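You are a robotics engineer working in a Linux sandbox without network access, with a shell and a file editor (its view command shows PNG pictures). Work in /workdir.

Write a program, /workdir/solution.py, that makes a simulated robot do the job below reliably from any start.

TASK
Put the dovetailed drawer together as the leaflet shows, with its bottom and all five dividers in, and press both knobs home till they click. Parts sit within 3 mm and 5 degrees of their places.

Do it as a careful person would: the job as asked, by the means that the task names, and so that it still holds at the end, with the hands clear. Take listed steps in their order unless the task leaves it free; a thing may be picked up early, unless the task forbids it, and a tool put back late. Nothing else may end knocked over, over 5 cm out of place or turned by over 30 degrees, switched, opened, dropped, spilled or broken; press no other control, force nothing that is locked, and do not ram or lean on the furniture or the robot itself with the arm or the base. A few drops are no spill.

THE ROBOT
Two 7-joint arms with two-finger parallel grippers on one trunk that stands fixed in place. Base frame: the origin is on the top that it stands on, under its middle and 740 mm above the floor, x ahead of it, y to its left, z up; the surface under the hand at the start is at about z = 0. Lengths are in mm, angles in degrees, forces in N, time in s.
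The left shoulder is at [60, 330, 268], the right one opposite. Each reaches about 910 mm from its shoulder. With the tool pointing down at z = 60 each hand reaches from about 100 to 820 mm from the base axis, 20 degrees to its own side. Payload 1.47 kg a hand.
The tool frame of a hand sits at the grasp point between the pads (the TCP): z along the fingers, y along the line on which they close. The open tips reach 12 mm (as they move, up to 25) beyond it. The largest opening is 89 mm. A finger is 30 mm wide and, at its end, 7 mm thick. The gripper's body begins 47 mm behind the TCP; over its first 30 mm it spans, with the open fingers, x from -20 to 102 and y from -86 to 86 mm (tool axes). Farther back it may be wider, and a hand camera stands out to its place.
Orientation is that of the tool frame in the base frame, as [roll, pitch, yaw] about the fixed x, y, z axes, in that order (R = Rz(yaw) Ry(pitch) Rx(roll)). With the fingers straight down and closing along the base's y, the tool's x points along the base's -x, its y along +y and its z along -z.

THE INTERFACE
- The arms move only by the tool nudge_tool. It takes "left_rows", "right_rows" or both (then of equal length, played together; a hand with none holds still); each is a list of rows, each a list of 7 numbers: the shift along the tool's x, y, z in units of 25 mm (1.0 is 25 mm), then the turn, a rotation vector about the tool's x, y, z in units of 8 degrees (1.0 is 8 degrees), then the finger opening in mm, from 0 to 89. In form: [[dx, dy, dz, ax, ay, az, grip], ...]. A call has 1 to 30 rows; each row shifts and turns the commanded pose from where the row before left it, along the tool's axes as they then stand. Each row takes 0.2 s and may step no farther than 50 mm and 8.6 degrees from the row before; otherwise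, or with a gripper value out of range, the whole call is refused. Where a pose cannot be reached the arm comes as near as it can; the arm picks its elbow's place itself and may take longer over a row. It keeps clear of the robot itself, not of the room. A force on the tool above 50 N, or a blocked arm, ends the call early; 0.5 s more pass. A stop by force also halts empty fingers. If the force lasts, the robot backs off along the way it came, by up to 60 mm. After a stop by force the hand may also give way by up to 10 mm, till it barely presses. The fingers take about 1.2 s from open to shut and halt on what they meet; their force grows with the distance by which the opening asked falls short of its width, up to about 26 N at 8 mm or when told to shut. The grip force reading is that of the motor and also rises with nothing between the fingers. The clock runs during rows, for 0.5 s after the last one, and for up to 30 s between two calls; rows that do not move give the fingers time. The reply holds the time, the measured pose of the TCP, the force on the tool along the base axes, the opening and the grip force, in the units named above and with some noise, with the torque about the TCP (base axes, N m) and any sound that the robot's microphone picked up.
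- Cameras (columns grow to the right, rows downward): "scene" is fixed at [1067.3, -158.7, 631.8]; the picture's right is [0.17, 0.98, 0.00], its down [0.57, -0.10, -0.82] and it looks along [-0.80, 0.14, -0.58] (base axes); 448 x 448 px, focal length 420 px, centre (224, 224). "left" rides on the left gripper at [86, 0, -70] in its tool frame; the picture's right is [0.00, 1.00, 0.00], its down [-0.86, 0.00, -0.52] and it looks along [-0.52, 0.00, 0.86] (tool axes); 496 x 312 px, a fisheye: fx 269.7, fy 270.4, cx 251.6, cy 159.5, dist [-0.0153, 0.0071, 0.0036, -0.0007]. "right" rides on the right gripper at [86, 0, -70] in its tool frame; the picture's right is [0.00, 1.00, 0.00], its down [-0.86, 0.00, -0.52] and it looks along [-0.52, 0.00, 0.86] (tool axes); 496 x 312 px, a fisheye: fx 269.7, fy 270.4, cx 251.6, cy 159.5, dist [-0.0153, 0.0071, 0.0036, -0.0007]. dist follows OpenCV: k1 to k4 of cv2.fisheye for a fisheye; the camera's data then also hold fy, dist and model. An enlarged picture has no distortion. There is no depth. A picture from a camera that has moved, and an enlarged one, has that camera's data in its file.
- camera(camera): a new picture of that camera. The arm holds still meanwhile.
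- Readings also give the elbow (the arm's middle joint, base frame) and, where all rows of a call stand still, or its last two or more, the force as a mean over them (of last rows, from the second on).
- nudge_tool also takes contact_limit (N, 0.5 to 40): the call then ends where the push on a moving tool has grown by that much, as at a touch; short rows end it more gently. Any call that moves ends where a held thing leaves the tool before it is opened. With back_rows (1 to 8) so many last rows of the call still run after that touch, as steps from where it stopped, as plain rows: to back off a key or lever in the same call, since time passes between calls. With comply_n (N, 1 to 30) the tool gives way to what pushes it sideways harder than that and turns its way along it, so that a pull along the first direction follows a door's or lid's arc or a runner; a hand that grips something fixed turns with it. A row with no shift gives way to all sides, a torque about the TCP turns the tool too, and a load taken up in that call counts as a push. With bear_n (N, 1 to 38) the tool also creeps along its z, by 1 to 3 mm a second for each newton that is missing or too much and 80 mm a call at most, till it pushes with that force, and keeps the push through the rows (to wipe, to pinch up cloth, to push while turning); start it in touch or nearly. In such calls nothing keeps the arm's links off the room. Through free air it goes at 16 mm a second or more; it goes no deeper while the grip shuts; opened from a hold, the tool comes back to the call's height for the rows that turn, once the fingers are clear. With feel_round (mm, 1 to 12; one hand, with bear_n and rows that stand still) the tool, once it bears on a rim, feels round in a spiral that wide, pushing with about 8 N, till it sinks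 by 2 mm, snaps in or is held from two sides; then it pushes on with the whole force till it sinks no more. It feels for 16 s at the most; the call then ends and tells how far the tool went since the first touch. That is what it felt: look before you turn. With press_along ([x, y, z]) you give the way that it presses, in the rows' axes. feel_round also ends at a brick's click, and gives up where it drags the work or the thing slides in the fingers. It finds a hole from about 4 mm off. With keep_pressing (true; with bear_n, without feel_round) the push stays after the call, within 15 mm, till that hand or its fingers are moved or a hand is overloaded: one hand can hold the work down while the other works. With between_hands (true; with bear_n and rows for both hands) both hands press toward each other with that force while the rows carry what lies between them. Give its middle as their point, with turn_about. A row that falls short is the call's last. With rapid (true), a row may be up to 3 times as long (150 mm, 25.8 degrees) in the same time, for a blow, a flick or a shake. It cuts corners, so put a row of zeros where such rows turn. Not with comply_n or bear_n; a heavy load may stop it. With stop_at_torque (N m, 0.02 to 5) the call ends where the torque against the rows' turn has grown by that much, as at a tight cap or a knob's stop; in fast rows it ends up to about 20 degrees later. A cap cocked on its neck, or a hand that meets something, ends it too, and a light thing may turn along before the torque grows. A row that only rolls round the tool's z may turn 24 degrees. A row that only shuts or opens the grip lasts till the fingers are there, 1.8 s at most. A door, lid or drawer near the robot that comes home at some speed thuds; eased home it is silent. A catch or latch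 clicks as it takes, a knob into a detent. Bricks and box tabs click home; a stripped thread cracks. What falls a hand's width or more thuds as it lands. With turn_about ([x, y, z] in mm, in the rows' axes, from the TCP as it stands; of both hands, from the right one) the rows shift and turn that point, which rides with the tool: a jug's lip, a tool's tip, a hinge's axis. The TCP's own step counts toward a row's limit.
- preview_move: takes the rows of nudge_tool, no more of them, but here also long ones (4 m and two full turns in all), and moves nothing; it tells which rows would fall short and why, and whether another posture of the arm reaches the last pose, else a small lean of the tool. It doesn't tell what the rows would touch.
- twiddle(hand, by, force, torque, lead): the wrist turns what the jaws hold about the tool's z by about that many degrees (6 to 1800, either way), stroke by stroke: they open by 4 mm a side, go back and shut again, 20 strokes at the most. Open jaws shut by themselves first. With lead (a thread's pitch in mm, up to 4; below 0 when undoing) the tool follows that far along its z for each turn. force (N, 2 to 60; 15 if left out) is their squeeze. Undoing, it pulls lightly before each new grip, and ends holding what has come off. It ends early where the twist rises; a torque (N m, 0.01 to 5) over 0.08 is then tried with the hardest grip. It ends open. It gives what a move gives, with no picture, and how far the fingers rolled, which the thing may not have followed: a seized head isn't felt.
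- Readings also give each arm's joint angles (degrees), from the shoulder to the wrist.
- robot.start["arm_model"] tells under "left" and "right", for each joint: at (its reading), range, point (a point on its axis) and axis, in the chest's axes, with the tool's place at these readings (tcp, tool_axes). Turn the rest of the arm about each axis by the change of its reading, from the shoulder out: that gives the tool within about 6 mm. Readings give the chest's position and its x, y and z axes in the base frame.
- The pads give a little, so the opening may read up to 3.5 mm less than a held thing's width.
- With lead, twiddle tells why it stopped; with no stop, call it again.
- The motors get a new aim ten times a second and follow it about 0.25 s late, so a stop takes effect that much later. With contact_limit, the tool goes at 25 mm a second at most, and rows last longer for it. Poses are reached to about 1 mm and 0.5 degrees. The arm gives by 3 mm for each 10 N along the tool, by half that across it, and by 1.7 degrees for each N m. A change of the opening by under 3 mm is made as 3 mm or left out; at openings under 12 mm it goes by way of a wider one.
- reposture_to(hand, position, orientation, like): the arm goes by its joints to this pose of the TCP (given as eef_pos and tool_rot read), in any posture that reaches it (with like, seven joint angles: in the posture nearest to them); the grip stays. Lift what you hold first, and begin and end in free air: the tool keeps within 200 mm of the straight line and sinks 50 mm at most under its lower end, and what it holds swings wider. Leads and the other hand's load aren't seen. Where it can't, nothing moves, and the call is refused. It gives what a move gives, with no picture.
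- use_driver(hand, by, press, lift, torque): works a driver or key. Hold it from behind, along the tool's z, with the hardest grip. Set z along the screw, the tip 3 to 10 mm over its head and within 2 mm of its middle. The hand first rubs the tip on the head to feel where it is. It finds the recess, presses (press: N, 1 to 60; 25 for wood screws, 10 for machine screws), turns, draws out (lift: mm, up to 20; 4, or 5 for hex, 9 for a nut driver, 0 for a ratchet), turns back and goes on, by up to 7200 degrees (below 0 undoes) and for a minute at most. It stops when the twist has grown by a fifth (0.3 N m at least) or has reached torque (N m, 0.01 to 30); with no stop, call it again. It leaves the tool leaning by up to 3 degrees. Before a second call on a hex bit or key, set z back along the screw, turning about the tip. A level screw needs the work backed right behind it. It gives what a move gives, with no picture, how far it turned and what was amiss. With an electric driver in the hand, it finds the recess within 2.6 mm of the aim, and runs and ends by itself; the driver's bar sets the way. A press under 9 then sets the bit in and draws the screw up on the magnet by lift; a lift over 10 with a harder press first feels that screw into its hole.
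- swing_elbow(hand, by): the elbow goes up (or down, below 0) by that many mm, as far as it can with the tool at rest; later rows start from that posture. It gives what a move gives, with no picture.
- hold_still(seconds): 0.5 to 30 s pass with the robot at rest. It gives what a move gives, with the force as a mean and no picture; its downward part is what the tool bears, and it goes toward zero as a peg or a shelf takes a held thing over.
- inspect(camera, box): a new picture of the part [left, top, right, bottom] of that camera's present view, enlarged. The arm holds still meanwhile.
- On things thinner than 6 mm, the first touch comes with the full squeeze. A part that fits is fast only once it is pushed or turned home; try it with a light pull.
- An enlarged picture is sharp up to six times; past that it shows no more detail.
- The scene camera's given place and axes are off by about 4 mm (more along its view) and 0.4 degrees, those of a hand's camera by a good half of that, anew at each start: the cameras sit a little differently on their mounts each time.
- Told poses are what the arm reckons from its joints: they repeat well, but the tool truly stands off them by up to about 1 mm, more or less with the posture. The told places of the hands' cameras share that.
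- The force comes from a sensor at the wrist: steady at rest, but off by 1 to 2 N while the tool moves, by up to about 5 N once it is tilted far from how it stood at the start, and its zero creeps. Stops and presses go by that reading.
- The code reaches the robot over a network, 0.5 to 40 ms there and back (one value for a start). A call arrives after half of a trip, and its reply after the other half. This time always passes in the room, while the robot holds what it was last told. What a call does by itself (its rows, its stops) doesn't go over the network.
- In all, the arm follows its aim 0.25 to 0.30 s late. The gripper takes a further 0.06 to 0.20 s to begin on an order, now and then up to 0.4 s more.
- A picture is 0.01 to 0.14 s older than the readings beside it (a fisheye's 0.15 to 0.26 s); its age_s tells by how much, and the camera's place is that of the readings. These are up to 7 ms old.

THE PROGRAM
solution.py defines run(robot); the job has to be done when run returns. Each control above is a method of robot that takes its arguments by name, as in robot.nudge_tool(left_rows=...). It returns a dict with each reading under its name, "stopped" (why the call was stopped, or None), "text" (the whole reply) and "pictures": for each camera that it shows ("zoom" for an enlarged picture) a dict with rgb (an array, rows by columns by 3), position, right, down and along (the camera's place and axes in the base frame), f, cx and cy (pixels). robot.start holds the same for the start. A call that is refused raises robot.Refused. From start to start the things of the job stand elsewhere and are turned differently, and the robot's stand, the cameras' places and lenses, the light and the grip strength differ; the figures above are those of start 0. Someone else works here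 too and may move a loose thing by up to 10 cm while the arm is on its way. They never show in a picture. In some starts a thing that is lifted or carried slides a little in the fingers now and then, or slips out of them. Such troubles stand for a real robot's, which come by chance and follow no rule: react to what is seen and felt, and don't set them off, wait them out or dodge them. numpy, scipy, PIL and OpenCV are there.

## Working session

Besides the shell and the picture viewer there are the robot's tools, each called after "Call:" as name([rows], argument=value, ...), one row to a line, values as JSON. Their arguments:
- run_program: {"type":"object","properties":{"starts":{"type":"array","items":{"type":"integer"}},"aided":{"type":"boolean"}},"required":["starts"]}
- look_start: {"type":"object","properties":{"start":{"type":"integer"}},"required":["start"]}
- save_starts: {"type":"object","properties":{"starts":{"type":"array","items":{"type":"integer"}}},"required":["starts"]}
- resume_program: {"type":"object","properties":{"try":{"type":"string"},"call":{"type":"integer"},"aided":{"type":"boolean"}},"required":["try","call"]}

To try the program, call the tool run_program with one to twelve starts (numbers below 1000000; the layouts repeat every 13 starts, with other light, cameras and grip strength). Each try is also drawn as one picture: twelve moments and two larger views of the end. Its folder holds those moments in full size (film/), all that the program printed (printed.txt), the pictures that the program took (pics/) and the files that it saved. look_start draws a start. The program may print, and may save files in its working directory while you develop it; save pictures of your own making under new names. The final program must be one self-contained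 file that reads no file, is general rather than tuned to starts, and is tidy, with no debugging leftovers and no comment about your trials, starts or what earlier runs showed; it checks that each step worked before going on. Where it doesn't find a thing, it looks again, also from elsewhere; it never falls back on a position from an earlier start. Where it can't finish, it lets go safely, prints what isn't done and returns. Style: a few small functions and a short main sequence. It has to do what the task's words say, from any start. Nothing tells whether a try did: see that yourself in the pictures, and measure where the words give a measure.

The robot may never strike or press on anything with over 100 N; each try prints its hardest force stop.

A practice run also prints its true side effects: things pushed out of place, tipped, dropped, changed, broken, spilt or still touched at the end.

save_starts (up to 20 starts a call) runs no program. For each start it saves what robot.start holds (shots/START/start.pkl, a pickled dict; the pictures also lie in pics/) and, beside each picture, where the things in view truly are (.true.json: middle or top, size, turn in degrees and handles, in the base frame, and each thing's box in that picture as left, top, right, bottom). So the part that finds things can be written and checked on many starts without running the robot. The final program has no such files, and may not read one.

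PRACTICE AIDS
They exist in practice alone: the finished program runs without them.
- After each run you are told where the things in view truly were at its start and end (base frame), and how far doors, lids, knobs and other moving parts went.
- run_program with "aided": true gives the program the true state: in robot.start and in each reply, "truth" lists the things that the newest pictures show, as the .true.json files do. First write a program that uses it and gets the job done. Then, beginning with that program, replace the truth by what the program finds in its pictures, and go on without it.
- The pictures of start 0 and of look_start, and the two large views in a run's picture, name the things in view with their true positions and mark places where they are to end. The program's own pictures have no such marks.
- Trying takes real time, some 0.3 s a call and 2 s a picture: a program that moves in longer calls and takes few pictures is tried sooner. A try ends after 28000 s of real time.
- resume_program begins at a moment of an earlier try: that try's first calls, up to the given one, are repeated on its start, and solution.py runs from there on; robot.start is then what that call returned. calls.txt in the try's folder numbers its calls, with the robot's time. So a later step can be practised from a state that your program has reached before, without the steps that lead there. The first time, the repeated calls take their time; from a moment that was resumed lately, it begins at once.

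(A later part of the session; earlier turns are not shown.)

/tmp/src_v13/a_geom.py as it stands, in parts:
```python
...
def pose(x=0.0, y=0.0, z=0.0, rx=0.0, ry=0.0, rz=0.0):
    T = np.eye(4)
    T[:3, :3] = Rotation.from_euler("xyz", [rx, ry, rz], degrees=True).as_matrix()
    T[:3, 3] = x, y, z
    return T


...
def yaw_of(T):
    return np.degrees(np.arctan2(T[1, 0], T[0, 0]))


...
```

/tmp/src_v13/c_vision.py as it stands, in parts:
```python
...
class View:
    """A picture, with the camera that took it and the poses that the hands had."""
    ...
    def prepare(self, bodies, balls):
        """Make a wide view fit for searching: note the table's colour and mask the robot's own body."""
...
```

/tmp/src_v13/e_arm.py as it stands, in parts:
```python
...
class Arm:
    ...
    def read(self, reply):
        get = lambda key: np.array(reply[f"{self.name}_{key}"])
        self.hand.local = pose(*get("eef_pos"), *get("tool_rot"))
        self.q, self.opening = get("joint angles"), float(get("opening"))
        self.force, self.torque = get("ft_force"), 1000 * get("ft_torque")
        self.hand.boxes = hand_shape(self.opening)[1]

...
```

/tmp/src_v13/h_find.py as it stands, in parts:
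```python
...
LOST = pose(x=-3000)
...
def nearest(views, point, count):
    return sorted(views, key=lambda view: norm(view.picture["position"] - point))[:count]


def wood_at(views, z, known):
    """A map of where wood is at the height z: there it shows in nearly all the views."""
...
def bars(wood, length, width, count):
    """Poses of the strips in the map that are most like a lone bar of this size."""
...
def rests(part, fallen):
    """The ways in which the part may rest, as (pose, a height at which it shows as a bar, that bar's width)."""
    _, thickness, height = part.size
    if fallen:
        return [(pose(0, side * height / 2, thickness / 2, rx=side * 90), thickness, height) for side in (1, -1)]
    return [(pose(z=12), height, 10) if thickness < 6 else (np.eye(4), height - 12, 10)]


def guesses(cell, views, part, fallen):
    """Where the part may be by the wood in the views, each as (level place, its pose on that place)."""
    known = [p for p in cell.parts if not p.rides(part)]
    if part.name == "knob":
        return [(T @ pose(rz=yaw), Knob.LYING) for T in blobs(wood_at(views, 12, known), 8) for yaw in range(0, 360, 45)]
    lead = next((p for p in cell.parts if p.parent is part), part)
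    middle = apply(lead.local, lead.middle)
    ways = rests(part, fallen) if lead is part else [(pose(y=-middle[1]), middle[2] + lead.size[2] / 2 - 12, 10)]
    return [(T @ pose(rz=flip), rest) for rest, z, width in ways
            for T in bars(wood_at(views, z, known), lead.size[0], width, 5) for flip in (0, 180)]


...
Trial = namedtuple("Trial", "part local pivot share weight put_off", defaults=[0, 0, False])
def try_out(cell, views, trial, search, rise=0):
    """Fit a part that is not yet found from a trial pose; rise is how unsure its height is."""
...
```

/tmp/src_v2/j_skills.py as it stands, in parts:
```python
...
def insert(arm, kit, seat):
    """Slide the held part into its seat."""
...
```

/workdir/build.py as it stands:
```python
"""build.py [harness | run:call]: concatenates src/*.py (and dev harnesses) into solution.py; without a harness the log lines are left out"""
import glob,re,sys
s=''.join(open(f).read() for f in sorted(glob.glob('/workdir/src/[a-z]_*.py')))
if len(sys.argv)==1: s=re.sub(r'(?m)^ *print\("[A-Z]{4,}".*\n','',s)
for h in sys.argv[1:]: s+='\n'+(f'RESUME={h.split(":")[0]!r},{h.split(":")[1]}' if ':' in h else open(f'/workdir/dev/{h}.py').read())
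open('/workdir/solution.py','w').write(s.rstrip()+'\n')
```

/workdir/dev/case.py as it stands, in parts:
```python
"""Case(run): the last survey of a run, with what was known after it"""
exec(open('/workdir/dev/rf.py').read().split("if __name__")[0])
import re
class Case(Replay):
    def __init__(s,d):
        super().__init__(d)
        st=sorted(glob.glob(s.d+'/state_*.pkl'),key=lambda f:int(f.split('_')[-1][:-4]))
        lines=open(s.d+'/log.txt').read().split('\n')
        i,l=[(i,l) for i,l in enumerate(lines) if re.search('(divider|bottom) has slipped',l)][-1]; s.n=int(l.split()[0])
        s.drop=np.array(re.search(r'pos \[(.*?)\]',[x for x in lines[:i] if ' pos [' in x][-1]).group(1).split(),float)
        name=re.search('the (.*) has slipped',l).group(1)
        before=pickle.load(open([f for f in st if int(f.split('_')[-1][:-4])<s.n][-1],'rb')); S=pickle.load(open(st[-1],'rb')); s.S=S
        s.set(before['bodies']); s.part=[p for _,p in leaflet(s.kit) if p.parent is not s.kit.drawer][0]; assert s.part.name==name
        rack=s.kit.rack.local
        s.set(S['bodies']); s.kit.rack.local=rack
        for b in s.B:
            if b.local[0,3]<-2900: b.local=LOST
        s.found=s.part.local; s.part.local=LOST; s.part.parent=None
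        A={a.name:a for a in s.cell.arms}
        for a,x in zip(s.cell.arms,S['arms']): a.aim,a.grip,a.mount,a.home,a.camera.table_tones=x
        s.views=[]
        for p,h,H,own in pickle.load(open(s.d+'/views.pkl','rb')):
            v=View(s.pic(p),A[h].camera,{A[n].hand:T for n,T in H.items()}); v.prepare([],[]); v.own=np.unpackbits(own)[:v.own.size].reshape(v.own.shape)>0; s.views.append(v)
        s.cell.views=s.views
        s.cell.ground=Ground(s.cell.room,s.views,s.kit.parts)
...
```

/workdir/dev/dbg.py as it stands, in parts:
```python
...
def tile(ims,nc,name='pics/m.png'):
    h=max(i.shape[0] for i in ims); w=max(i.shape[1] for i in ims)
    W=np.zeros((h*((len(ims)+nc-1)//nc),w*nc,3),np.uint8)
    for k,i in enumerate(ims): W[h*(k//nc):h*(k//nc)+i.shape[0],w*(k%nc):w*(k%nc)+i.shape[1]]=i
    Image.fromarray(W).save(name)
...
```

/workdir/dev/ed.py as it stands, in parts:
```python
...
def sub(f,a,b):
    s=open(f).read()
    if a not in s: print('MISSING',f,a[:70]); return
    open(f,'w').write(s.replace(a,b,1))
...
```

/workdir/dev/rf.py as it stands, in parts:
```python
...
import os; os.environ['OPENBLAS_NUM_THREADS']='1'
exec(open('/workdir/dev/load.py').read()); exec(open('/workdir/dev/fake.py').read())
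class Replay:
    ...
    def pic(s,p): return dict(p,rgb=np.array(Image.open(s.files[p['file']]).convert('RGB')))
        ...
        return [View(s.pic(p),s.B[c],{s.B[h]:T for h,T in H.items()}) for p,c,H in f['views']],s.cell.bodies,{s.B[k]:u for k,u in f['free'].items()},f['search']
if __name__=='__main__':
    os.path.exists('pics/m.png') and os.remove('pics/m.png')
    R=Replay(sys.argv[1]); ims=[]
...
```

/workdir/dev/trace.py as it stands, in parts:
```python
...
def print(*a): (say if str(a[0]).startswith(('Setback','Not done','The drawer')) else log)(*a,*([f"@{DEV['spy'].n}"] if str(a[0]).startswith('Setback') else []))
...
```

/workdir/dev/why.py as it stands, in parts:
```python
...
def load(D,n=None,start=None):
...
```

```bash
cd /workdir; cat > /tmp/rk.py <<'EOF'
import sys; sys.path.insert(0,'/workdir/dev')
src=open('/workdir/dev/rf.py').read().split("if __name__")[0]; exec(src)
np.set_printoptions(precision=1,suppress=True,linewidth=200)
def views_of(run):
    R=Replay(run); c=R.cell; A={a.name:a for a in c.arms}; V=[]
    for p,h,H,own in pickle.load(open(R.d+'/views.pkl','rb')):
        v=View(R.pic(p),A[h].camera,{A[n].hand:T for n,T in H.items()})
        v.prepare([c.stand]+[a.hand for a in c.arms],[]); v.own=np.unpackbits(own)[:v.own.size].reshape(v.own.shape).astype(bool); V.append(v)
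    c.views=V
    for p in R.kit.parts:
        if p.parent is None: p.local=LOST
    return R
if __name__=='__main__':
    R=views_of(sys.argv[1]); c,k=R.cell,R.kit
    ims=[]
    for z in (143,125,100,70):
        w=wood_at(c.views,z,[]); print(z,[(T[:2,3],round(yaw_of(T))) for T in bars(w,193,10,5)]); ims.append(np.repeat((w[::-1,::-1,None]*255).astype(np.uint8),3,2))
    tile(ims+[v.picture['rgb'] for v in nearest(c.views,np.array([340,219,140]),8)],4,'pics/m.png')
EOF
grep -n "def prepare" -A22 src/c_vision.py; grep -n "def warmth" -A8 src/c_vision.py; time python3 /tmp/rk.py 047_start137
```

```text
18:    def prepare(self, bodies, balls):
19-        """Make a wide view fit for searching: note the table's colour and mask the robot's own body."""
20-        self.logs = np.log(cv2.GaussianBlur(self.picture["rgb"].astype(np.float32), (0, 0), 0.8) + 8)
21-        self.redness, own = self.logs[..., 0] - self.logs[..., 2], self.covered(bodies, 3).astype(np.uint8)
22-        for centre, radius in balls:
23-            seen = apply(self.frame(), centre)
24-            if seen[2] > radius:
25-                size = self.picture["f"] * np.arcsin(radius / norm(seen))
26-                cv2.circle(own, self.project([centre])[0].astype(int).tolist(), int(size), 1, -1)
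27-        self.own = own > 0
28-        counts, edges = np.histogram(self.redness[~self.own], 50, (-0.55, -0.05))
29-        self.camera.table_tones.append(edges[np.argmax(ndimage.gaussian_filter1d(counts, 3, mode="constant"))])
30-        return self
31-
32-    def warmth(self):
33-        """How much redder than the table top each pixel is; NaN where the robot itself is in the way."""
34-        return np.where(self.own, np.nan, self.redness - np.median(self.camera.table_tones))
35-
36-    def covered(self, bodies, margin):
37-        """The pixels that the boxes of these bodies cover, grown by a margin (mm)."""
38-        mask, corners = np.zeros(self.tones.shape[:2], np.uint8), np.indices((2, 2, 2)).reshape(3, -1).T
39-        for body in bodies:
40-            for low, high in body.boxes + np.array([[-margin], [margin]]):
32:    def warmth(self):
33-        """How much redder than the table top each pixel is; NaN where the robot itself is in the way."""
34-        return np.where(self.own, np.nan, self.redness - np.median(self.camera.table_tones))
35-
36-    def covered(self, bodies, margin):
37-        """The pixels that the boxes of these bodies cover, grown by a margin (mm)."""
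38-        mask, corners = np.zeros(self.tones.shape[:2], np.uint8), np.indices((2, 2, 2)).reshape(3, -1).T
39-        for body in bodies:
40-            for low, high in body.boxes + np.array([[-margin], [margin]]):
143 [(array([246., 553.]), 93), (array([294., 682.]), 111), (array([456., 529.]), 105), (array([318., 568.]), 93), (array([381., 574.]), 87)]
125 [(array([240., 565.]), 93), (array([453., 739.]), 93), (array([198., 562.]), 93), (array([297., 481.]), 177), (array([ 279., -236.]), 177)]
100 [(array([195., 574.]), 93), (array([303., 481.]), 3), (array([339., 214.]), 87), (array([ 300., -239.]), 177), (array([234., 580.]), 87)]
70 [(array([150., -50.]), 102), (array([ 315., -266.]), 177), (array([ 300., -224.]), 3), (array([306., 478.]), 3), (array([342., 223.]), 87)]
real	0m10.632s
user	0m10.014s
sys	0m0.677s
```

View /workdir/pics/m.png

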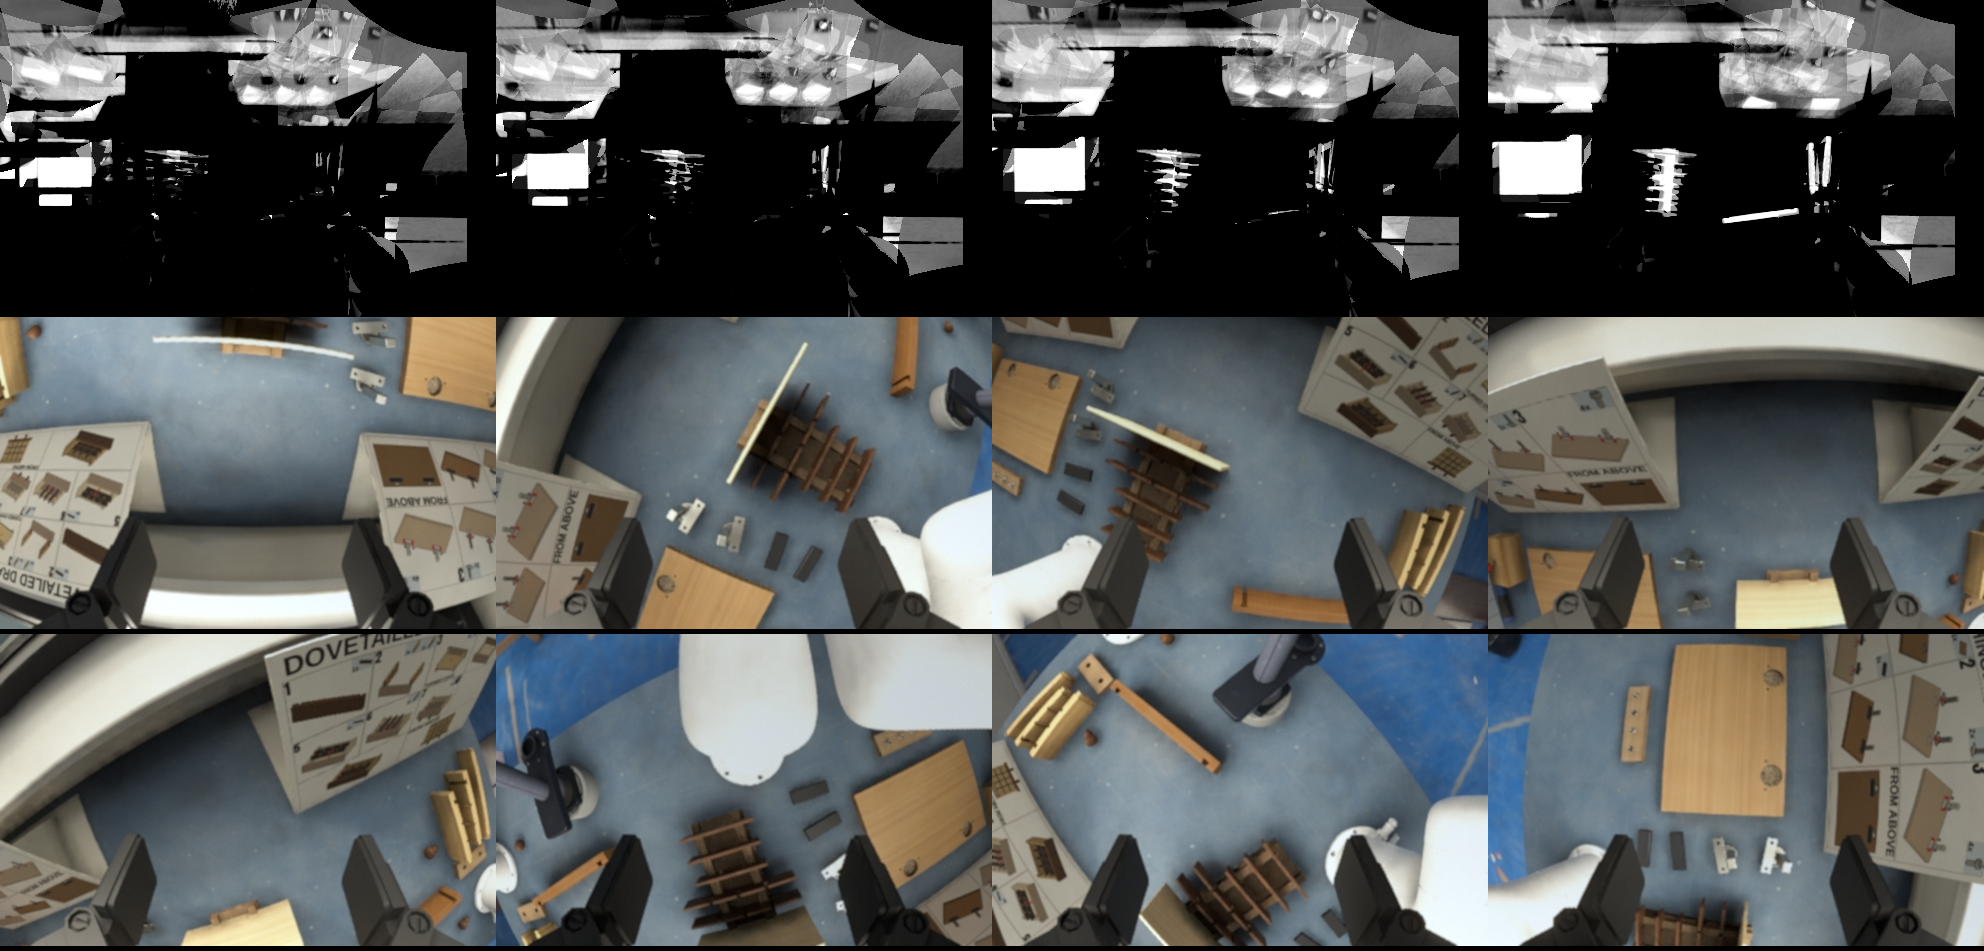

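```bash
cd /workdir; cat > /tmp/e4.py <<'EOF'
exec(open('dev/ed.py').read())
sub('src/h_find.py','''    ways = rests(part, fallen) if lead is part else [(pose(y=-middle[1]), middle[2] + lead.size[2] / 2 - 12, 10)]
''','''    top = middle[2] + lead.size[2] / 2
    heights = (0.65 * top, 0.45 * top) if fallen else (top - 12,)  # a holder does not fall: its board is sought lower down
    ways = rests(part, fallen) if lead is part else [(pose(y=-middle[1]), z, 10) for z in heights]
''')
EOF
python3 /tmp/e4.py; cat > /tmp/rk2.py <<'EOF'
exec(open('/tmp/rk.py').read().split("if __name__=='__main__'")[0])
R=views_of(sys.argv[1]); c,k=R.cell,R.kit
for fallen in (False,True):
    T=[try_out(c,c.views,Trial(k.rack,T@rest,rest),10) for T,rest in guesses(c,c.views,k.rack,fallen)]
    print(sys.argv[1],fallen,[(t.local[:2,3].round().tolist(),round(yaw_of(t.local)),round(t.share,2)) for t in sorted(T,key=lambda t:-t.share)[:4]])
EOF
time (python3 /tmp/rk2.py 047_start137 & python3 /tmp/rk2.py 046_start150; wait; python3 /tmp/rk2.py 046_start151 & python3 /tmp/rk2.py 046_start152; wait)
```

```text
046_start150 False [([254.0, 229.0], -95, np.float64(0.52)), ([536.0, 541.0], 90, np.float64(0.28)), ([537.0, 636.0], 85, np.float64(0.27)), ([407.0, 524.0], 91, np.float64(0.17))]
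046_start150 True [([254.0, 228.0], -95, np.float64(0.52)), ([254.0, 223.0], -95, np.float64(0.51)), ([333.0, 797.0], 177, np.float64(0.26)), ([295.0, -311.0], 2, np.float64(0.25))]
047_start137 False [([544.0, 552.0], 104, np.float64(0.21)), ([471.0, 568.0], 88, np.float64(0.2)), ([380.0, 716.0], 111, np.float64(0.17)), ([148.0, 549.0], -88, np.float64(0.16))]
047_start137 True [([253.0, 226.0], -94, np.float64(0.55)), ([253.0, 226.0], -94, np.float64(0.54)), ([286.0, -326.0], -4, np.float64(0.25)), ([306.0, -317.0], 4, np.float64(0.2))]
046_start151 False [([81.0, 132.0], 52, np.float64(0.62)), ([68.0, 58.0], 6, np.float64(0.34)), ([80.0, 98.0], 36, np.float64(0.34)), ([16.0, 68.0], -41, np.float64(0.26))]
046_start151 True [([81.0, 132.0], 52, np.float64(0.63)), ([81.0, 132.0], 52, np.float64(0.63)), ([146.0, 98.0], 51, np.float64(0.33)), ([79.0, 98.0], 36, np.float64(0.33))]
046_start152 False [([335.0, 193.0], -80, np.float64(0.53)), ([538.0, 539.0], 90, np.float64(0.28)), ([540.0, 635.0], 87, np.float64(0.28)), ([510.0, 222.0], 100, np.float64(0.19))]
046_start152 True [([340.0, 196.0], -80, np.float64(0.61)), ([340.0, 196.0], -79, np.float64(0.59)), ([335.0, 192.0], -80, np.float64(0.54)), ([352.0, 801.0], 175, np.float64(0.27))]
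real	2m34.906s
user	4m38.946s
sys	0m6.677s
```

```bash
cd /workdir; python3 build.py; python3 -c "import ast;ast.parse(open('solution.py').read());print('ok')"; wc -l solution.py; grep -n "CAPS\|trace\|pickle\|open(\|imwrite\|\.save(\|truth" solution.py | head -20; grep -n "print(" solution.py
```

```text
ok
1975 solution.py
332:        """How far the points now lie from where they were traced, in spans."""
385:        traces = [t for t in (Trace(v, b, bodies, reach) for v in views for b in shown) if len(t.points)]
386:        if not traces:
388:        contrast, slopes = np.vstack([t.contrast() for t in traces]), []
391:            slopes.append(np.hstack([t.shift() for t in traces]) / 0.05)
396:            step, found = settle(contrast, np.transpose(slopes), x, np.hstack([t.span for t in traces]),
397:                                 np.hstack([t.per_mm for t in traces]))
400:    owner = np.hstack([[shown.index(t.body)] * len(t.points) for t in traces])
1960:            print(f"Setback: {trouble}.")
1962:    print(f"Not done: {', '.join(missing)}." if missing else "The drawer is together, and both knobs are home.")
1973:            print(f"Setback: {trouble}.")
```

Call:
run_program(starts=[156,157,158,159,160,161,162,163,164,165,166,167])

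```text
start 156: the program ran to its end; ended at 1947 s after 1326 calls; force stops 0; side effects: none; picture: runs/048_start156/film.png
truly, at the start (base frame, mm): oak drawer front middle [326.0, -101.0, 31.0], turned 8.0 degrees; left drawer side middle [407.0, 84.0, 31.0], turned -6.0 degrees; right drawer side middle [541.0, 60.0, 31.0], turned -15.0 degrees; drawer back middle [611.0, 104.0, 25.0], turned 95.0 degrees; plywood drawer bottom middle [117.0, 170.0, 84.0], turned 23.0 degrees; long divider middle [144.0, 107.0, 32.0], turned 23.0 degrees; long divider middle [130.0, 140.0, 32.0], turned 23.0 degrees; short divider middle [187.0, 8.0, 32.0], turned 23.0 degrees; short divider middle [172.0, 41.0, 32.0], turned 23.0 degrees; short divider middle [158.0, 74.0, 32.0], turned 23.0 degrees; walnut knob middle [536.0, -174.0, 10.0], turned -55.0 degrees; walnut knob middle [261.0, -191.0, 10.0], turned -16.0 degrees; dovetailed drawer leaflet middle [399.0, 346.0, 133.0], turned -1.0 degrees; knob block middle [520.0, -65.0, 8.0], turned 0.0 degrees; divider rack middle [151.0, 91.0, 13.0], turned 23.0 degrees
truly, at the end (base frame, mm): oak drawer front middle [343.0, -138.0, 31.0], turned 179.0 degrees; left drawer side middle [440.0, -216.0, 31.0], turned 179.0 degrees; right drawer side middle [244.0, -213.0, 31.0], turned 179.0 degrees; drawer back middle [341.0, -271.0, 37.0], turned 179.0 degrees; plywood drawer bottom middle [342.0, -218.0, 10.0], turned -1.0 degrees; long divider middle [341.0, -225.0, 32.0], turned -1.0 degrees; long divider middle [342.0, -186.0, 32.0], turned 179.0 degrees; short divider middle [296.0, -205.0, 32.0], turned 89.0 degrees; short divider middle [387.0, -206.0, 32.0], turned -91.0 degrees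; short divider middle [342.0, -206.0, 32.0], turned -91.0 degrees; walnut knob middle [295.0, -121.0, 35.0], turned 179.0 degrees; walnut knob middle [391.0, -123.0, 35.0], turned -1.0 degrees; dovetailed drawer leaflet middle [399.0, 346.0, 133.0], turned -1.0 degrees
Setback: the knob has slipped out of the left hand.
The drawer is together, and both knobs are home.

start 157: the program ran to its end; ended at 1881 s after 1312 calls; force stops 0; side effects: none; picture: runs/048_start157/film.png
truly, at the start (base frame, mm): oak drawer front middle [238.0, -87.0, 31.0], turned -92.0 degrees; left drawer side middle [412.0, -253.0, 31.0], turned -73.0 degrees; right drawer side middle [355.0, -348.0, 31.0], turned -97.0 degrees; drawer back middle [290.0, -400.0, 25.0], turned 5.0 degrees; plywood drawer bottom middle [396.0, 201.0, 84.0], turned -61.0 degrees; long divider middle [336.0, 168.0, 32.0], turned -61.0 degrees; long divider middle [368.0, 186.0, 32.0], turned -61.0 degrees; short divider middle [242.0, 116.0, 32.0], turned -61.0 degrees; short divider middle [273.0, 134.0, 32.0], turned -61.0 degrees; short divider middle [305.0, 151.0, 32.0], turned -61.0 degrees; walnut knob middle [109.0, -159.0, 10.0], turned -50.0 degrees; walnut knob middle [302.0, -193.0, 10.0], turned -59.0 degrees; dovetailed drawer leaflet middle [625.0, -190.0, 133.0], turned -95.0 degrees; knob block middle [235.0, -320.0, 8.0], turned -90.0 degrees; divider rack middle [320.0, 160.0, 13.0], turned -61.0 degrees; cup hinge middle [365.0, 347.0, 38.0], turned -78.0 degrees
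truly, at the end (base frame, mm): oak drawer front middle [385.0, -112.0, 31.0], turned -1.0 degrees; left drawer side middle [288.0, -33.0, 31.0], turned -1.0 degrees; right drawer side middle [484.0, -36.0, 31.0], turned -1.0 degrees; drawer back middle [387.0, 21.0, 37.0], turned 179.0 degrees; plywood drawer bottom middle [386.0, -31.0, 10.0], turned 179.0 degrees; long divider middle [386.0, -24.0, 32.0], turned -1.0 degrees; long divider middle [386.0, -64.0, 32.0], turned -1.0 degrees; short divider middle [431.0, -44.0, 32.0], turned 89.0 degrees; short divider middle [341.0, -43.0, 32.0], turned 89.0 degrees; short divider middle [386.0, -44.0, 32.0], turned 89.0 degrees; walnut knob middle [433.0, -128.0, 35.0], turned -1.0 degrees; walnut knob middle [337.0, -127.0, 35.0], turned -1.0 degrees
truly, parts that move: way bar (green end pushed in: it drives in; red: o slides from -5 (shut) to 5 (open) mm: 5 at the start, 5 to 5 on the way, 5 at the end; electric cross screwdriver shaft turns from 0 (shut) to 360 (open) degrees: -0 at the start, -0 to -0 on the way, -0 at the end
The drawer is together, and both knobs are home.

start 158: the program ran to its end; ended at 4535 s after 2839 calls; force stops 0; side effects: none; picture: runs/048_start158/film.png
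truly, at the start (base frame, mm): oak drawer front middle [200.0, -56.0, 31.0], turned -70.0 degrees; left drawer side middle [297.0, -239.0, 31.0], turned -102.0 degrees; right drawer side middle [342.0, -307.0, 31.0], turned -89.0 degrees; drawer back middle [287.0, -359.0, 25.0], turned 5.0 degrees; plywood drawer bottom middle [394.0, 169.0, 84.0], turned -123.0 degrees; long divider middle [336.0, 206.0, 32.0], turned -123.0 degrees; long divider middle [366.0, 187.0, 32.0], turned -123.0 degrees; short divider middle [245.0, 265.0, 32.0], turned -123.0 degrees; short divider middle [275.0, 245.0, 32.0], turned -123.0 degrees; short divider middle [306.0, 226.0, 32.0], turned -123.0 degrees; walnut knob middle [104.0, -68.0, 10.0], turned -131.0 degrees; walnut knob middle [313.0, -175.0, 10.0], turned -42.0 degrees; dovetailed drawer leaflet middle [571.0, -179.0, 133.0], turned -90.0 degrees; divider rack middle [321.0, 216.0, 13.0], turned -123.0 degrees; cup hinge middle [395.0, 397.0, 38.0], turned -99.0 degrees; cup hinge middle [315.0, 397.0, 38.0], turned -78.0 degrees
truly, at the end (base frame, mm): oak drawer front middle [345.0, -98.0, 31.0], turned -20.0 degrees; left drawer side middle [410.0, -204.0, 31.0], turned 159.0 degrees; right drawer side middle [226.0, -136.0, 31.0], turned 160.0 degrees; drawer back middle [299.0, -222.0, 37.0], turned -20.0 degrees; plywood drawer bottom middle [317.0, -174.0, 10.0], turned 160.0 degrees; long divider middle [314.0, -180.0, 32.0], turned -20.0 degrees; long divider middle [328.0, -143.0, 32.0], turned -20.0 degrees; short divider middle [279.0, -146.0, 32.0], turned -110.0 degrees; short divider middle [364.0, -177.0, 32.0], turned -110.0 degrees; short divider middle [321.0, -162.0, 32.0], turned 70.0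 degrees; walnut knob middle [510.0, 190.0, 10.0], turned -10.0 degrees; walnut knob middle [376.0, 28.0, 10.0], turned 150.0 degrees
Setback: the knob has slipped out of the left hand.
Setback: the front has slipped out of the left hand.
Setback: the short divider has slipped out of the right hand.
Setback: the knob does not go in.
Setback: the knob does not go in.
Setback: the knob does not go in.
Setback: the knob does not go in.
Setback: the knob does not go in.
Setback: the knob does not go in.
Setback: the knob does not go in.
Not done: knob, knob.

start 159: the program ran to its end; ended at 1918 s after 1281 calls; force stops 0; side effects: none; picture: runs/048_start159/film.png
truly, at the start (base frame, mm): oak drawer front middle [205.0, -61.0, 31.0], turned -73.0 degrees; left drawer side middle [332.0, -222.0, 31.0], turned -93.0 degrees; right drawer side middle [331.0, -275.0, 31.0], turned -85.0 degrees; drawer back middle [247.0, -353.0, 25.0], turned -1.0 degrees; plywood drawer bottom middle [339.0, 183.0, 84.0], turned -122.0 degrees; long divider middle [281.0, 220.0, 32.0], turned -122.0 degrees; long divider middle [311.0, 201.0, 32.0], turned -122.0 degrees; short divider middle [190.0, 278.0, 32.0], turned -122.0 degrees; short divider middle [220.0, 259.0, 32.0], turned -122.0 degrees; short divider middle [250.0, 239.0, 32.0], turned -122.0 degrees; walnut knob middle [464.0, -389.0, 10.0], turned 160.0 degrees; walnut knob middle [89.0, -166.0, 10.0], turned -68.0 degrees; dovetailed drawer leaflet middle [548.0, -75.0, 133.0], turned -98.0 degrees; divider rack middle [266.0, 230.0, 13.0], turned -122.0 degrees; cup hinge middle [315.0, 397.0, 38.0], turned -78.0 degrees; cup hinge middle [395.0, 397.0, 38.0], turned -99.0 degrees
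truly, at the end (base frame, mm): oak drawer front middle [303.0, -39.0, 31.0], turned 180.0 degrees; left drawer side middle [400.0, -117.0, 31.0], turned 180.0 degrees; right drawer side middle [204.0, -116.0, 31.0], turned 180.0 degrees; drawer back middle [302.0, -172.0, 37.0], turned 0.0 degrees; plywood drawer bottom middle [302.0, -120.0, 10.0], turned 180.0 degrees; long divider middle [303.0, -127.0, 32.0], turned 179.0 degrees; long divider middle [303.0, -87.0, 32.0], turned 180.0 degrees; short divider middle [258.0, -107.0, 32.0], turned -90.0 degrees; short divider middle [348.0, -107.0, 32.0], turned -90.0 degrees; short divider middle [303.0, -107.0, 32.0], turned -90.0 degrees; walnut knob middle [351.0, -24.0, 35.0], turned 178.0 degrees; walnut knob middle [255.0, -23.0, 35.0], turned 0.0 degrees
The drawer is together, and both knobs are home.

start 160: the program ran to its end; ended at 1842 s after 1265 calls; force stops 0; side effects: none; picture: runs/048_start160/film.png
truly, at the start (base frame, mm): oak drawer front middle [147.0, -54.0, 31.0], turned -102.0 degrees; left drawer side middle [320.0, -261.0, 31.0], turned -92.0 degrees; right drawer side middle [278.0, -196.0, 31.0], turned -89.0 degrees; drawer back middle [348.0, -336.0, 25.0], turned -6.0 degrees; plywood drawer bottom middle [472.0, 229.0, 84.0], turned -71.0 degrees; long divider middle [407.0, 206.0, 32.0], turned -71.0 degrees; long divider middle [441.0, 218.0, 32.0], turned -71.0 degrees; short divider middle [305.0, 172.0, 32.0], turned -71.0 degrees; short divider middle [339.0, 183.0, 32.0], turned -71.0 degrees; short divider middle [373.0, 195.0, 32.0], turned -71.0 degrees; walnut knob middle [420.0, -91.0, 10.0], turned 104.0 degrees; walnut knob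 middle [220.0, -136.0, 10.0], turned -44.0 degrees; divider rack middle [390.0, 201.0, 13.0], turned -71.0 degrees; dovetailed drawer leaflet middle [568.0, -114.0, 133.0], turned -92.0 degrees; cup hinge middle [395.0, 397.0, 38.0], turned -99.0 degrees; cup hinge middle [315.0, 397.0, 38.0], turned -78.0 degrees
truly, at the end (base frame, mm): oak drawer front middle [341.0, -53.0, 31.0], turned -1.0 degrees; left drawer side middle [244.0, 26.0, 31.0], turned -1.0 degrees; right drawer side middle [440.0, 23.0, 31.0], turned -1.0 degrees; drawer back middle [343.0, 80.0, 37.0], turned 179.0 degrees; plywood drawer bottom middle [343.0, 28.0, 10.0], turned 179.0 degrees; long divider middle [342.0, 35.0, 32.0], turned 179.0 degrees; long divider middle [341.0, -5.0, 32.0], turned -1.0 degrees; short divider middle [387.0, 14.0, 32.0], turned 89.0 degrees; short divider middle [296.0, 16.0, 32.0], turned -91.0 degrees; short divider middle [342.0, 15.0, 32.0], turned 89.0 degrees; walnut knob middle [388.0, -69.0, 35.0], turned -1.0 degrees; walnut knob middle [293.0, -67.0, 35.0], turned -1.0 degrees
The drawer is together, and both knobs are home.

start 161: the program ran to its end; ended at 2548 s after 1604 calls; force stops 0; side effects: none; picture: runs/048_start161/film.png
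truly, at the start (base frame, mm): oak drawer front middle [204.0, -128.0, 31.0], turned -80.0 degrees; left drawer side middle [350.0, -330.0, 31.0], turned -79.0 degrees; right drawer side middle [376.0, -221.0, 31.0], turned -111.0 degrees; drawer back middle [406.0, -378.0, 25.0], turned 2.0 degrees; plywood drawer bottom middle [385.0, 187.0, 84.0], turned -60.0 degrees; long divider middle [325.0, 152.0, 32.0], turned -60.0 degrees; long divider middle [356.0, 170.0, 32.0], turned -60.0 degrees; short divider middle [232.0, 97.0, 32.0], turned -60.0 degrees; short divider middle [263.0, 115.0, 32.0], turned -60.0 degrees; short divider middle [294.0, 134.0, 32.0], turned -60.0 degrees; walnut knob middle [462.0, -427.0, 10.0], turned -131.0 degrees; walnut knob middle [157.0, -290.0, 10.0], turned 137.0 degrees; dovetailed drawer leaflet middle [585.0, -60.0, 133.0], turned -91.0 degrees; divider rack middle [310.0, 143.0, 13.0], turned -60.0 degrees; knob block middle [235.0, -320.0, 8.0], turned -90.0 degrees; cup hinge middle [445.0, 347.0, 38.0], turned -99.0 degrees
truly, at the end (base frame, mm): oak drawer front middle [341.0, -137.0, 31.0], turned -3.0 degrees; left drawer side middle [246.0, -56.0, 31.0], turned -3.0 degrees; right drawer side middle [442.0, -64.0, 31.0], turned -2.0 degrees; drawer back middle [347.0, -4.0, 37.0], turned 177.0 degrees; plywood drawer bottom middle [344.0, -56.0, 10.0], turned -3.0 degrees; long divider middle [345.0, -49.0, 32.0], turned -3.0 degrees; long divider middle [343.0, -89.0, 32.0], turned -3.0 degrees; short divider middle [390.0, -71.0, 32.0], turned -92.0 degrees; short divider middle [299.0, -67.0, 32.0], turned 88.0 degrees; short divider middle [345.0, -69.0, 32.0], turned -92.0 degrees; walnut knob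 middle [292.0, -150.0, 35.0], turned 177.0 degrees; walnut knob middle [388.0, -155.0, 35.0], turned 177.0 degrees
truly, parts that move: way bar (green end pushed in: it drives in; red: o slides from -5 (shut) to 5 (open) mm: 5 at the start, 5 to 5 on the way, 5 at the end; electric cross screwdriver shaft turns from 0 (shut) to 360 (open) degrees: -0 at the start, -0 to -0 on the way, -0 at the end
Setback: the fingers meet something on their way to the knob.
Setback: the fingers meet something on their way to the knob.
Setback: the fingers have missed the knob.
The drawer is together, and both knobs are home.

start 162: the program ran to its end; ended at 3924 s after 2185 calls; force stops 0; side effects: none; picture: runs/048_start162/film.png
truly, at the start (base frame, mm): oak drawer front middle [230.0, -92.0, 31.0], turned -96.0 degrees; left drawer side middle [339.0, -268.0, 31.0], turned -119.0 degrees; right drawer side middle [327.0, -346.0, 31.0], turned -81.0 degrees; drawer back middle [364.0, -425.0, 25.0], turned -6.0 degrees; plywood drawer bottom middle [428.0, 205.0, 84.0], turned -67.0 degrees; long divider middle [365.0, 179.0, 32.0], turned -67.0 degrees; long divider middle [398.0, 193.0, 32.0], turned -67.0 degrees; short divider middle [265.0, 138.0, 32.0], turned -67.0 degrees; short divider middle [298.0, 151.0, 32.0], turned -67.0 degrees; short divider middle [331.0, 165.0, 32.0], turned -67.0 degrees; walnut knob middle [430.0, -52.0, 10.0], turned 93.0 degrees; walnut knob middle [100.0, -423.0, 10.0], turned -39.0 degrees; divider rack middle [348.0, 172.0, 13.0], turned -67.0 degrees; dovetailed drawer leaflet middle [596.0, -125.0, 133.0], turned -91.0 degrees; cup hinge middle [395.0, 347.0, 38.0], turned -99.0 degrees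; cup hinge middle [315.0, 347.0, 38.0], turned -78.0 degrees
truly, at the end (base frame, mm): oak drawer front middle [360.0, -127.0, 31.0], turned -1.0 degrees; left drawer side middle [263.0, -49.0, 31.0], turned -1.0 degrees; right drawer side middle [459.0, -52.0, 31.0], turned -1.0 degrees; drawer back middle [362.0, 6.0, 37.0], turned 179.0 degrees; plywood drawer bottom middle [362.0, -47.0, 10.0], turned -1.0 degrees; long divider middle [362.0, -40.0, 32.0], turned -1.0 degrees; long divider middle [361.0, -79.0, 32.0], turned -1.0 degrees; short divider middle [407.0, -60.0, 32.0], turned -91.0 degrees; short divider middle [316.0, -59.0, 32.0], turned 89.0 degrees; short divider middle [362.0, -59.0, 32.0], turned 89.0 degrees; walnut knob middle [312.0, -142.0, 35.0], turned -1.0 degrees; walnut knob middle [389.0, -285.0, 19.0], turned -17.0 degrees
truly, parts that move: way bar (green end pushed in: it drives in; red: o slides from -5 (shut) to 5 (open) mm: 5 at the start, 5 to 5 on the way, 5 at the end
Setback: a knob lies where no arm can take it.
Setback: the right arm finds no clear way.
Setback: no arm can bring the knob to its place.
Setback: no arm can bring the knob to its place.
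Setback: the knob is not where it was.
Setback: the knob is not to be seen.
Setback: a knob lies where no arm can take it.
Setback: the knob is not to be seen.
Setback: the hand meets something on its way to the knob.
Setback: the knob is not to be seen.
Not done: knob.

start 163: the program ran to its end; ended at 2241 s after 1483 calls; force stops 0; side effects: none; picture: runs/048_start163/film.png
truly, at the start (base frame, mm): oak drawer front middle [150.0, -67.0, 31.0], turned -82.0 degrees; left drawer side middle [297.0, -222.0, 31.0], turned -88.0 degrees; right drawer side middle [317.0, -267.0, 31.0], turned -94.0 degrees; drawer back middle [322.0, -318.0, 25.0], turned -7.0 degrees; plywood drawer bottom middle [340.0, 219.0, 84.0], turned -95.0 degrees; long divider middle [271.0, 225.0, 32.0], turned -95.0 degrees; long divider middle [307.0, 222.0, 32.0], turned -95.0 degrees; short divider middle [164.0, 235.0, 32.0], turned -95.0 degrees; short divider middle [200.0, 231.0, 32.0], turned -95.0 degrees; short divider middle [236.0, 228.0, 32.0], turned -95.0 degrees; walnut knob middle [37.0, -220.0, 10.0], turned -127.0 degrees; walnut knob middle [270.0, -172.0, 10.0], turned -58.0 degrees; dovetailed drawer leaflet middle [557.0, -163.0, 133.0], turned -91.0 degrees; divider rack middle [254.0, 227.0, 13.0], turned -95.0 degrees; cup hinge middle [395.0, 397.0, 38.0], turned -99.0 degrees; cup hinge middle [315.0, 397.0, 38.0], turned -78.0 degrees
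truly, at the end (base frame, mm): oak drawer front middle [316.0, 26.0, 31.0], turned -180.0 degrees; left drawer side middle [414.0, -50.0, 31.0], turned -180.0 degrees; drawer back middle [317.0, -106.0, 37.0], turned 0.0 degrees; plywood drawer bottom middle [317.0, -54.0, 10.0], turned -180.0 degrees; long divider middle [317.0, -61.0, 32.0], turned -180.0 degrees; long divider middle [316.0, -22.0, 32.0], turned 0.0 degrees; short divider middle [271.0, -42.0, 32.0], turned 90.0 degrees; short divider middle [362.0, -41.0, 32.0], turned 90.0 degrees; short divider middle [316.0, -41.0, 32.0], turned 90.0 degrees; walnut knob middle [267.0, 42.0, 35.0], turned -180.0 degrees; walnut knob middle [363.0, 42.0, 35.0], turned 0.0 degrees
Setback: the bottom does not go in.
The drawer is together, and both knobs are home.

start 164: the program ran to its end; ended at 1856 s after 1276 calls; force stops 0; side effects: none; picture: runs/048_start164/film.png
truly, at the start (base frame, mm): oak drawer front middle [292.0, 240.0, 31.0], turned 38.0 degrees; left drawer side middle [239.0, 344.0, 31.0], turned 71.0 degrees; right drawer side middle [340.0, 490.0, 31.0], turned 35.0 degrees; drawer back middle [399.0, 526.0, 25.0], turned 143.0 degrees; plywood drawer bottom middle [12.0, 185.0, 84.0], turned 52.0 degrees; long divider middle [66.0, 142.0, 32.0], turned 52.0 degrees; long divider middle [38.0, 164.0, 32.0], turned 52.0 degrees; short divider middle [151.0, 75.0, 32.0], turned 52.0 degrees; short divider middle [123.0, 97.0, 32.0], turned 52.0 degrees; short divider middle [94.0, 120.0, 32.0], turned 52.0 degrees; walnut knob middle [175.0, 271.0, 10.0], turned -129.0 degrees; walnut knob middle [127.0, 424.0, 10.0], turned 33.0 degrees; knob block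 middle [414.0, 392.0, 8.0], turned 45.0 degrees; dovetailed drawer leaflet middle [46.0, 582.0, 133.0], turned 42.0 degrees
truly, at the end (base frame, mm): oak drawer front middle [361.0, 76.0, 31.0], turned 2.0 degrees; left drawer side middle [260.0, 149.0, 31.0], turned 2.0 degrees; right drawer side middle [456.0, 157.0, 31.0], turned 2.0 degrees; drawer back middle [356.0, 209.0, 37.0], turned -178.0 degrees; plywood drawer bottom middle [358.0, 157.0, 10.0], turned -178.0 degrees; long divider middle [358.0, 164.0, 32.0], turned -178.0 degrees; long divider middle [360.0, 124.0, 32.0], turned 2.0 degrees; short divider middle [404.0, 146.0, 32.0], turned -88.0 degrees; short divider middle [314.0, 142.0, 32.0], turned -88.0 degrees; short divider middle [358.0, 144.0, 32.0], turned 92.0 degrees; walnut knob middle [410.0, 63.0, 35.0], turned 2.0 degrees; walnut knob middle [314.0, 59.0, 35.0], turned -178.0 degrees; dovetailed drawer leaflet middle [46.0, 582.0, 133.0], turned 42.0 degrees
Setback: the left arm finds no clear way.
The drawer is together, and both knobs are home.

start 165: the program ran to its end; ended at 1598 s after 1174 calls; force stops 0; side effects: none; picture: runs/048_start165/film.png
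truly, at the start (base frame, mm): oak drawer front middle [179.0, -53.0, 31.0], turned -67.0 degrees; left drawer side middle [314.0, -213.0, 31.0], turned -78.0 degrees; right drawer side middle [368.0, -271.0, 31.0], turned -85.0 degrees; drawer back middle [330.0, -378.0, 25.0], turned 6.0 degrees; plywood drawer bottom middle [426.0, 214.0, 84.0], turned -80.0 degrees; long divider middle [358.0, 202.0, 32.0], turned -80.0 degrees; long divider middle [393.0, 208.0, 32.0], turned -80.0 degrees; short divider middle [252.0, 183.0, 32.0], turned -80.0 degrees; short divider middle [287.0, 189.0, 32.0], turned -80.0 degrees; short divider middle [322.0, 196.0, 32.0], turned -80.0 degrees; walnut knob middle [275.0, 30.0, 10.0], turned -97.0 degrees; walnut knob middle [365.0, 60.0, 10.0], turned -161.0 degrees; dovetailed drawer leaflet middle [581.0, -94.0, 133.0], turned -88.0 degrees; divider rack middle [340.0, 199.0, 13.0], turned -80.0 degrees; cup hinge middle [395.0, 397.0, 38.0], turned -99.0 degrees; knob block middle [185.0, -270.0, 8.0], turned -90.0 degrees
truly, at the end (base frame, mm): oak drawer front middle [339.0, -131.0, 31.0], turned -3.0 degrees; left drawer side middle [245.0, -50.0, 31.0], turned -3.0 degrees; right drawer side middle [441.0, -59.0, 31.0], turned -3.0 degrees; drawer back middle [345.0, 1.0, 37.0], turned 177.0 degrees; plywood drawer bottom middle [343.0, -51.0, 10.0], turned -3.0 degrees; long divider middle [343.0, -44.0, 32.0], turned 177.0 degrees; long divider middle [342.0, -83.0, 32.0], turned -3.0 degrees; short divider middle [388.0, -66.0, 32.0], turned 87.0 degrees; short divider middle [297.0, -62.0, 32.0], turned -93.0 degrees; short divider middle [343.0, -64.0, 32.0], turned -93.0 degrees; walnut knob middle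 [387.0, -149.0, 35.0], turned 177.0 degrees; walnut knob middle [291.0, -145.0, 35.0], turned 178.0 degrees
The drawer is together, and both knobs are home.

start 166: the program ran to its end; ended at 2557 s after 1601 calls; force stops 0; side effects: none; picture: runs/048_start166/film.png
truly, at the start (base frame, mm): oak drawer front middle [236.0, -123.0, 31.0], turned -68.0 degrees; left drawer side middle [398.0, -252.0, 31.0], turned -73.0 degrees; right drawer side middle [396.0, -348.0, 31.0], turned -89.0 degrees; drawer back middle [407.0, -412.0, 25.0], turned -10.0 degrees; plywood drawer bottom middle [352.0, 201.0, 84.0], turned -64.0 degrees; long divider middle [291.0, 171.0, 32.0], turned -64.0 degrees; long divider middle [323.0, 187.0, 32.0], turned -64.0 degrees; short divider middle [194.0, 123.0, 32.0], turned -64.0 degrees; short divider middle [226.0, 139.0, 32.0], turned -64.0 degrees; short divider middle [258.0, 155.0, 32.0], turned -64.0 degrees; walnut knob middle [371.0, -163.0, 10.0], turned 0.0 degrees; walnut knob middle [452.0, -189.0, 10.0], turned -121.0 degrees; dovetailed drawer leaflet middle [626.0, -186.0, 133.0], turned -90.0 degrees; knob block middle [235.0, -320.0, 8.0], turned -90.0 degrees; divider rack middle [274.0, 163.0, 13.0], turned -64.0 degrees; cup hinge middle [365.0, 347.0, 38.0], turned -78.0 degrees
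truly, at the end (base frame, mm): oak drawer front middle [379.0, -76.0, 31.0], turned -1.0 degrees; left drawer side middle [283.0, 3.0, 31.0], turned -1.0 degrees; right drawer side middle [479.0, -2.0, 31.0], turned -1.0 degrees; drawer back middle [382.0, 56.0, 37.0], turned 179.0 degrees; plywood drawer bottom middle [381.0, 4.0, 10.0], turned -1.0 degrees; long divider middle [381.0, 11.0, 32.0], turned -1.0 degrees; long divider middle [380.0, -28.0, 32.0], turned -1.0 degrees; short divider middle [426.0, -10.0, 32.0], turned -91.0 degrees; short divider middle [336.0, -8.0, 32.0], turned -91.0 degrees; short divider middle [381.0, -9.0, 32.0], turned 89.0 degrees; walnut knob middle [331.0, -91.0, 35.0], turned -1.0 degrees; walnut knob middle [426.0, -93.0, 35.0], turned -2.0 degrees
truly, parts that move: way bar (green end pushed in: it drives in; red: o slides from -5 (shut) to 5 (open) mm: 5 at the start, 5 to 5 on the way, 5 at the end; electric cross screwdriver shaft turns from 0 (shut) to 360 (open) degrees: -0 at the start, -0 to -0 on the way, -0 at the end
Setback: the front has slipped out of the left hand.
Setback: the fingers have missed the knob.
The drawer is together, and both knobs are home.

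start 167: the program ran to its end; ended at 2083 s after 1441 calls; force stops 0; side effects: none; picture: runs/048_start167/film.png
truly, at the start (base frame, mm): oak drawer front middle [208.0, -66.0, 31.0], turned -103.0 degrees; left drawer side middle [366.0, -177.0, 31.0], turned -84.0 degrees; right drawer side middle [349.0, -274.0, 31.0], turned -89.0 degrees; drawer back middle [278.0, -359.0, 25.0], turned 2.0 degrees; plywood drawer bottom middle [379.0, 160.0, 84.0], turned -99.0 degrees; long divider middle [311.0, 171.0, 32.0], turned -99.0 degrees; long divider middle [347.0, 165.0, 32.0], turned -99.0 degrees; short divider middle [204.0, 187.0, 32.0], turned -99.0 degrees; short divider middle [240.0, 182.0, 32.0], turned -99.0 degrees; short divider middle [275.0, 176.0, 32.0], turned -99.0 degrees; walnut knob middle [93.0, -186.0, 10.0], turned -166.0 degrees; walnut knob middle [120.0, -95.0, 10.0], turned -164.0 degrees; dovetailed drawer leaflet middle [555.0, -149.0, 133.0], turned -90.0 degrees; divider rack middle [293.0, 174.0, 13.0], turned -99.0 degrees; knob block middle [185.0, -270.0, 8.0], turned -90.0 degrees; cup hinge middle [395.0, 397.0, 38.0], turned -99.0 degrees
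truly, at the end (base frame, mm): oak drawer front middle [287.0, -134.0, 31.0], turned 30.0 degrees; left drawer side middle [163.0, -116.0, 31.0], turned 30.0 degrees; right drawer side middle [333.0, -19.0, 31.0], turned 30.0 degrees; drawer back middle [221.0, -19.0, 37.0], turned -150.0 degrees; plywood drawer bottom middle [246.0, -64.0, 10.0], turned 30.0 degrees; long divider middle [243.0, -58.0, 32.0], turned -150.0 degrees; long divider middle [263.0, -92.0, 32.0], turned -150.0 degrees; short divider middle [293.0, -53.0, 32.0], turned 120.0 degrees; short divider middle [213.0, -98.0, 32.0], turned 120.0 degrees; short divider middle [253.0, -75.0, 32.0], turned 120.0 degrees; walnut knob middle [336.0, -124.0, 35.0], turned -150.0 degrees; walnut knob middle [253.0, -172.0, 35.0], turned 30.0 degrees
Setback: the right arm finds no clear way.
Setback: the right arm finds no clear way.
Setback: the right arm finds no clear way.
The drawer is together, and both knobs are home.
```

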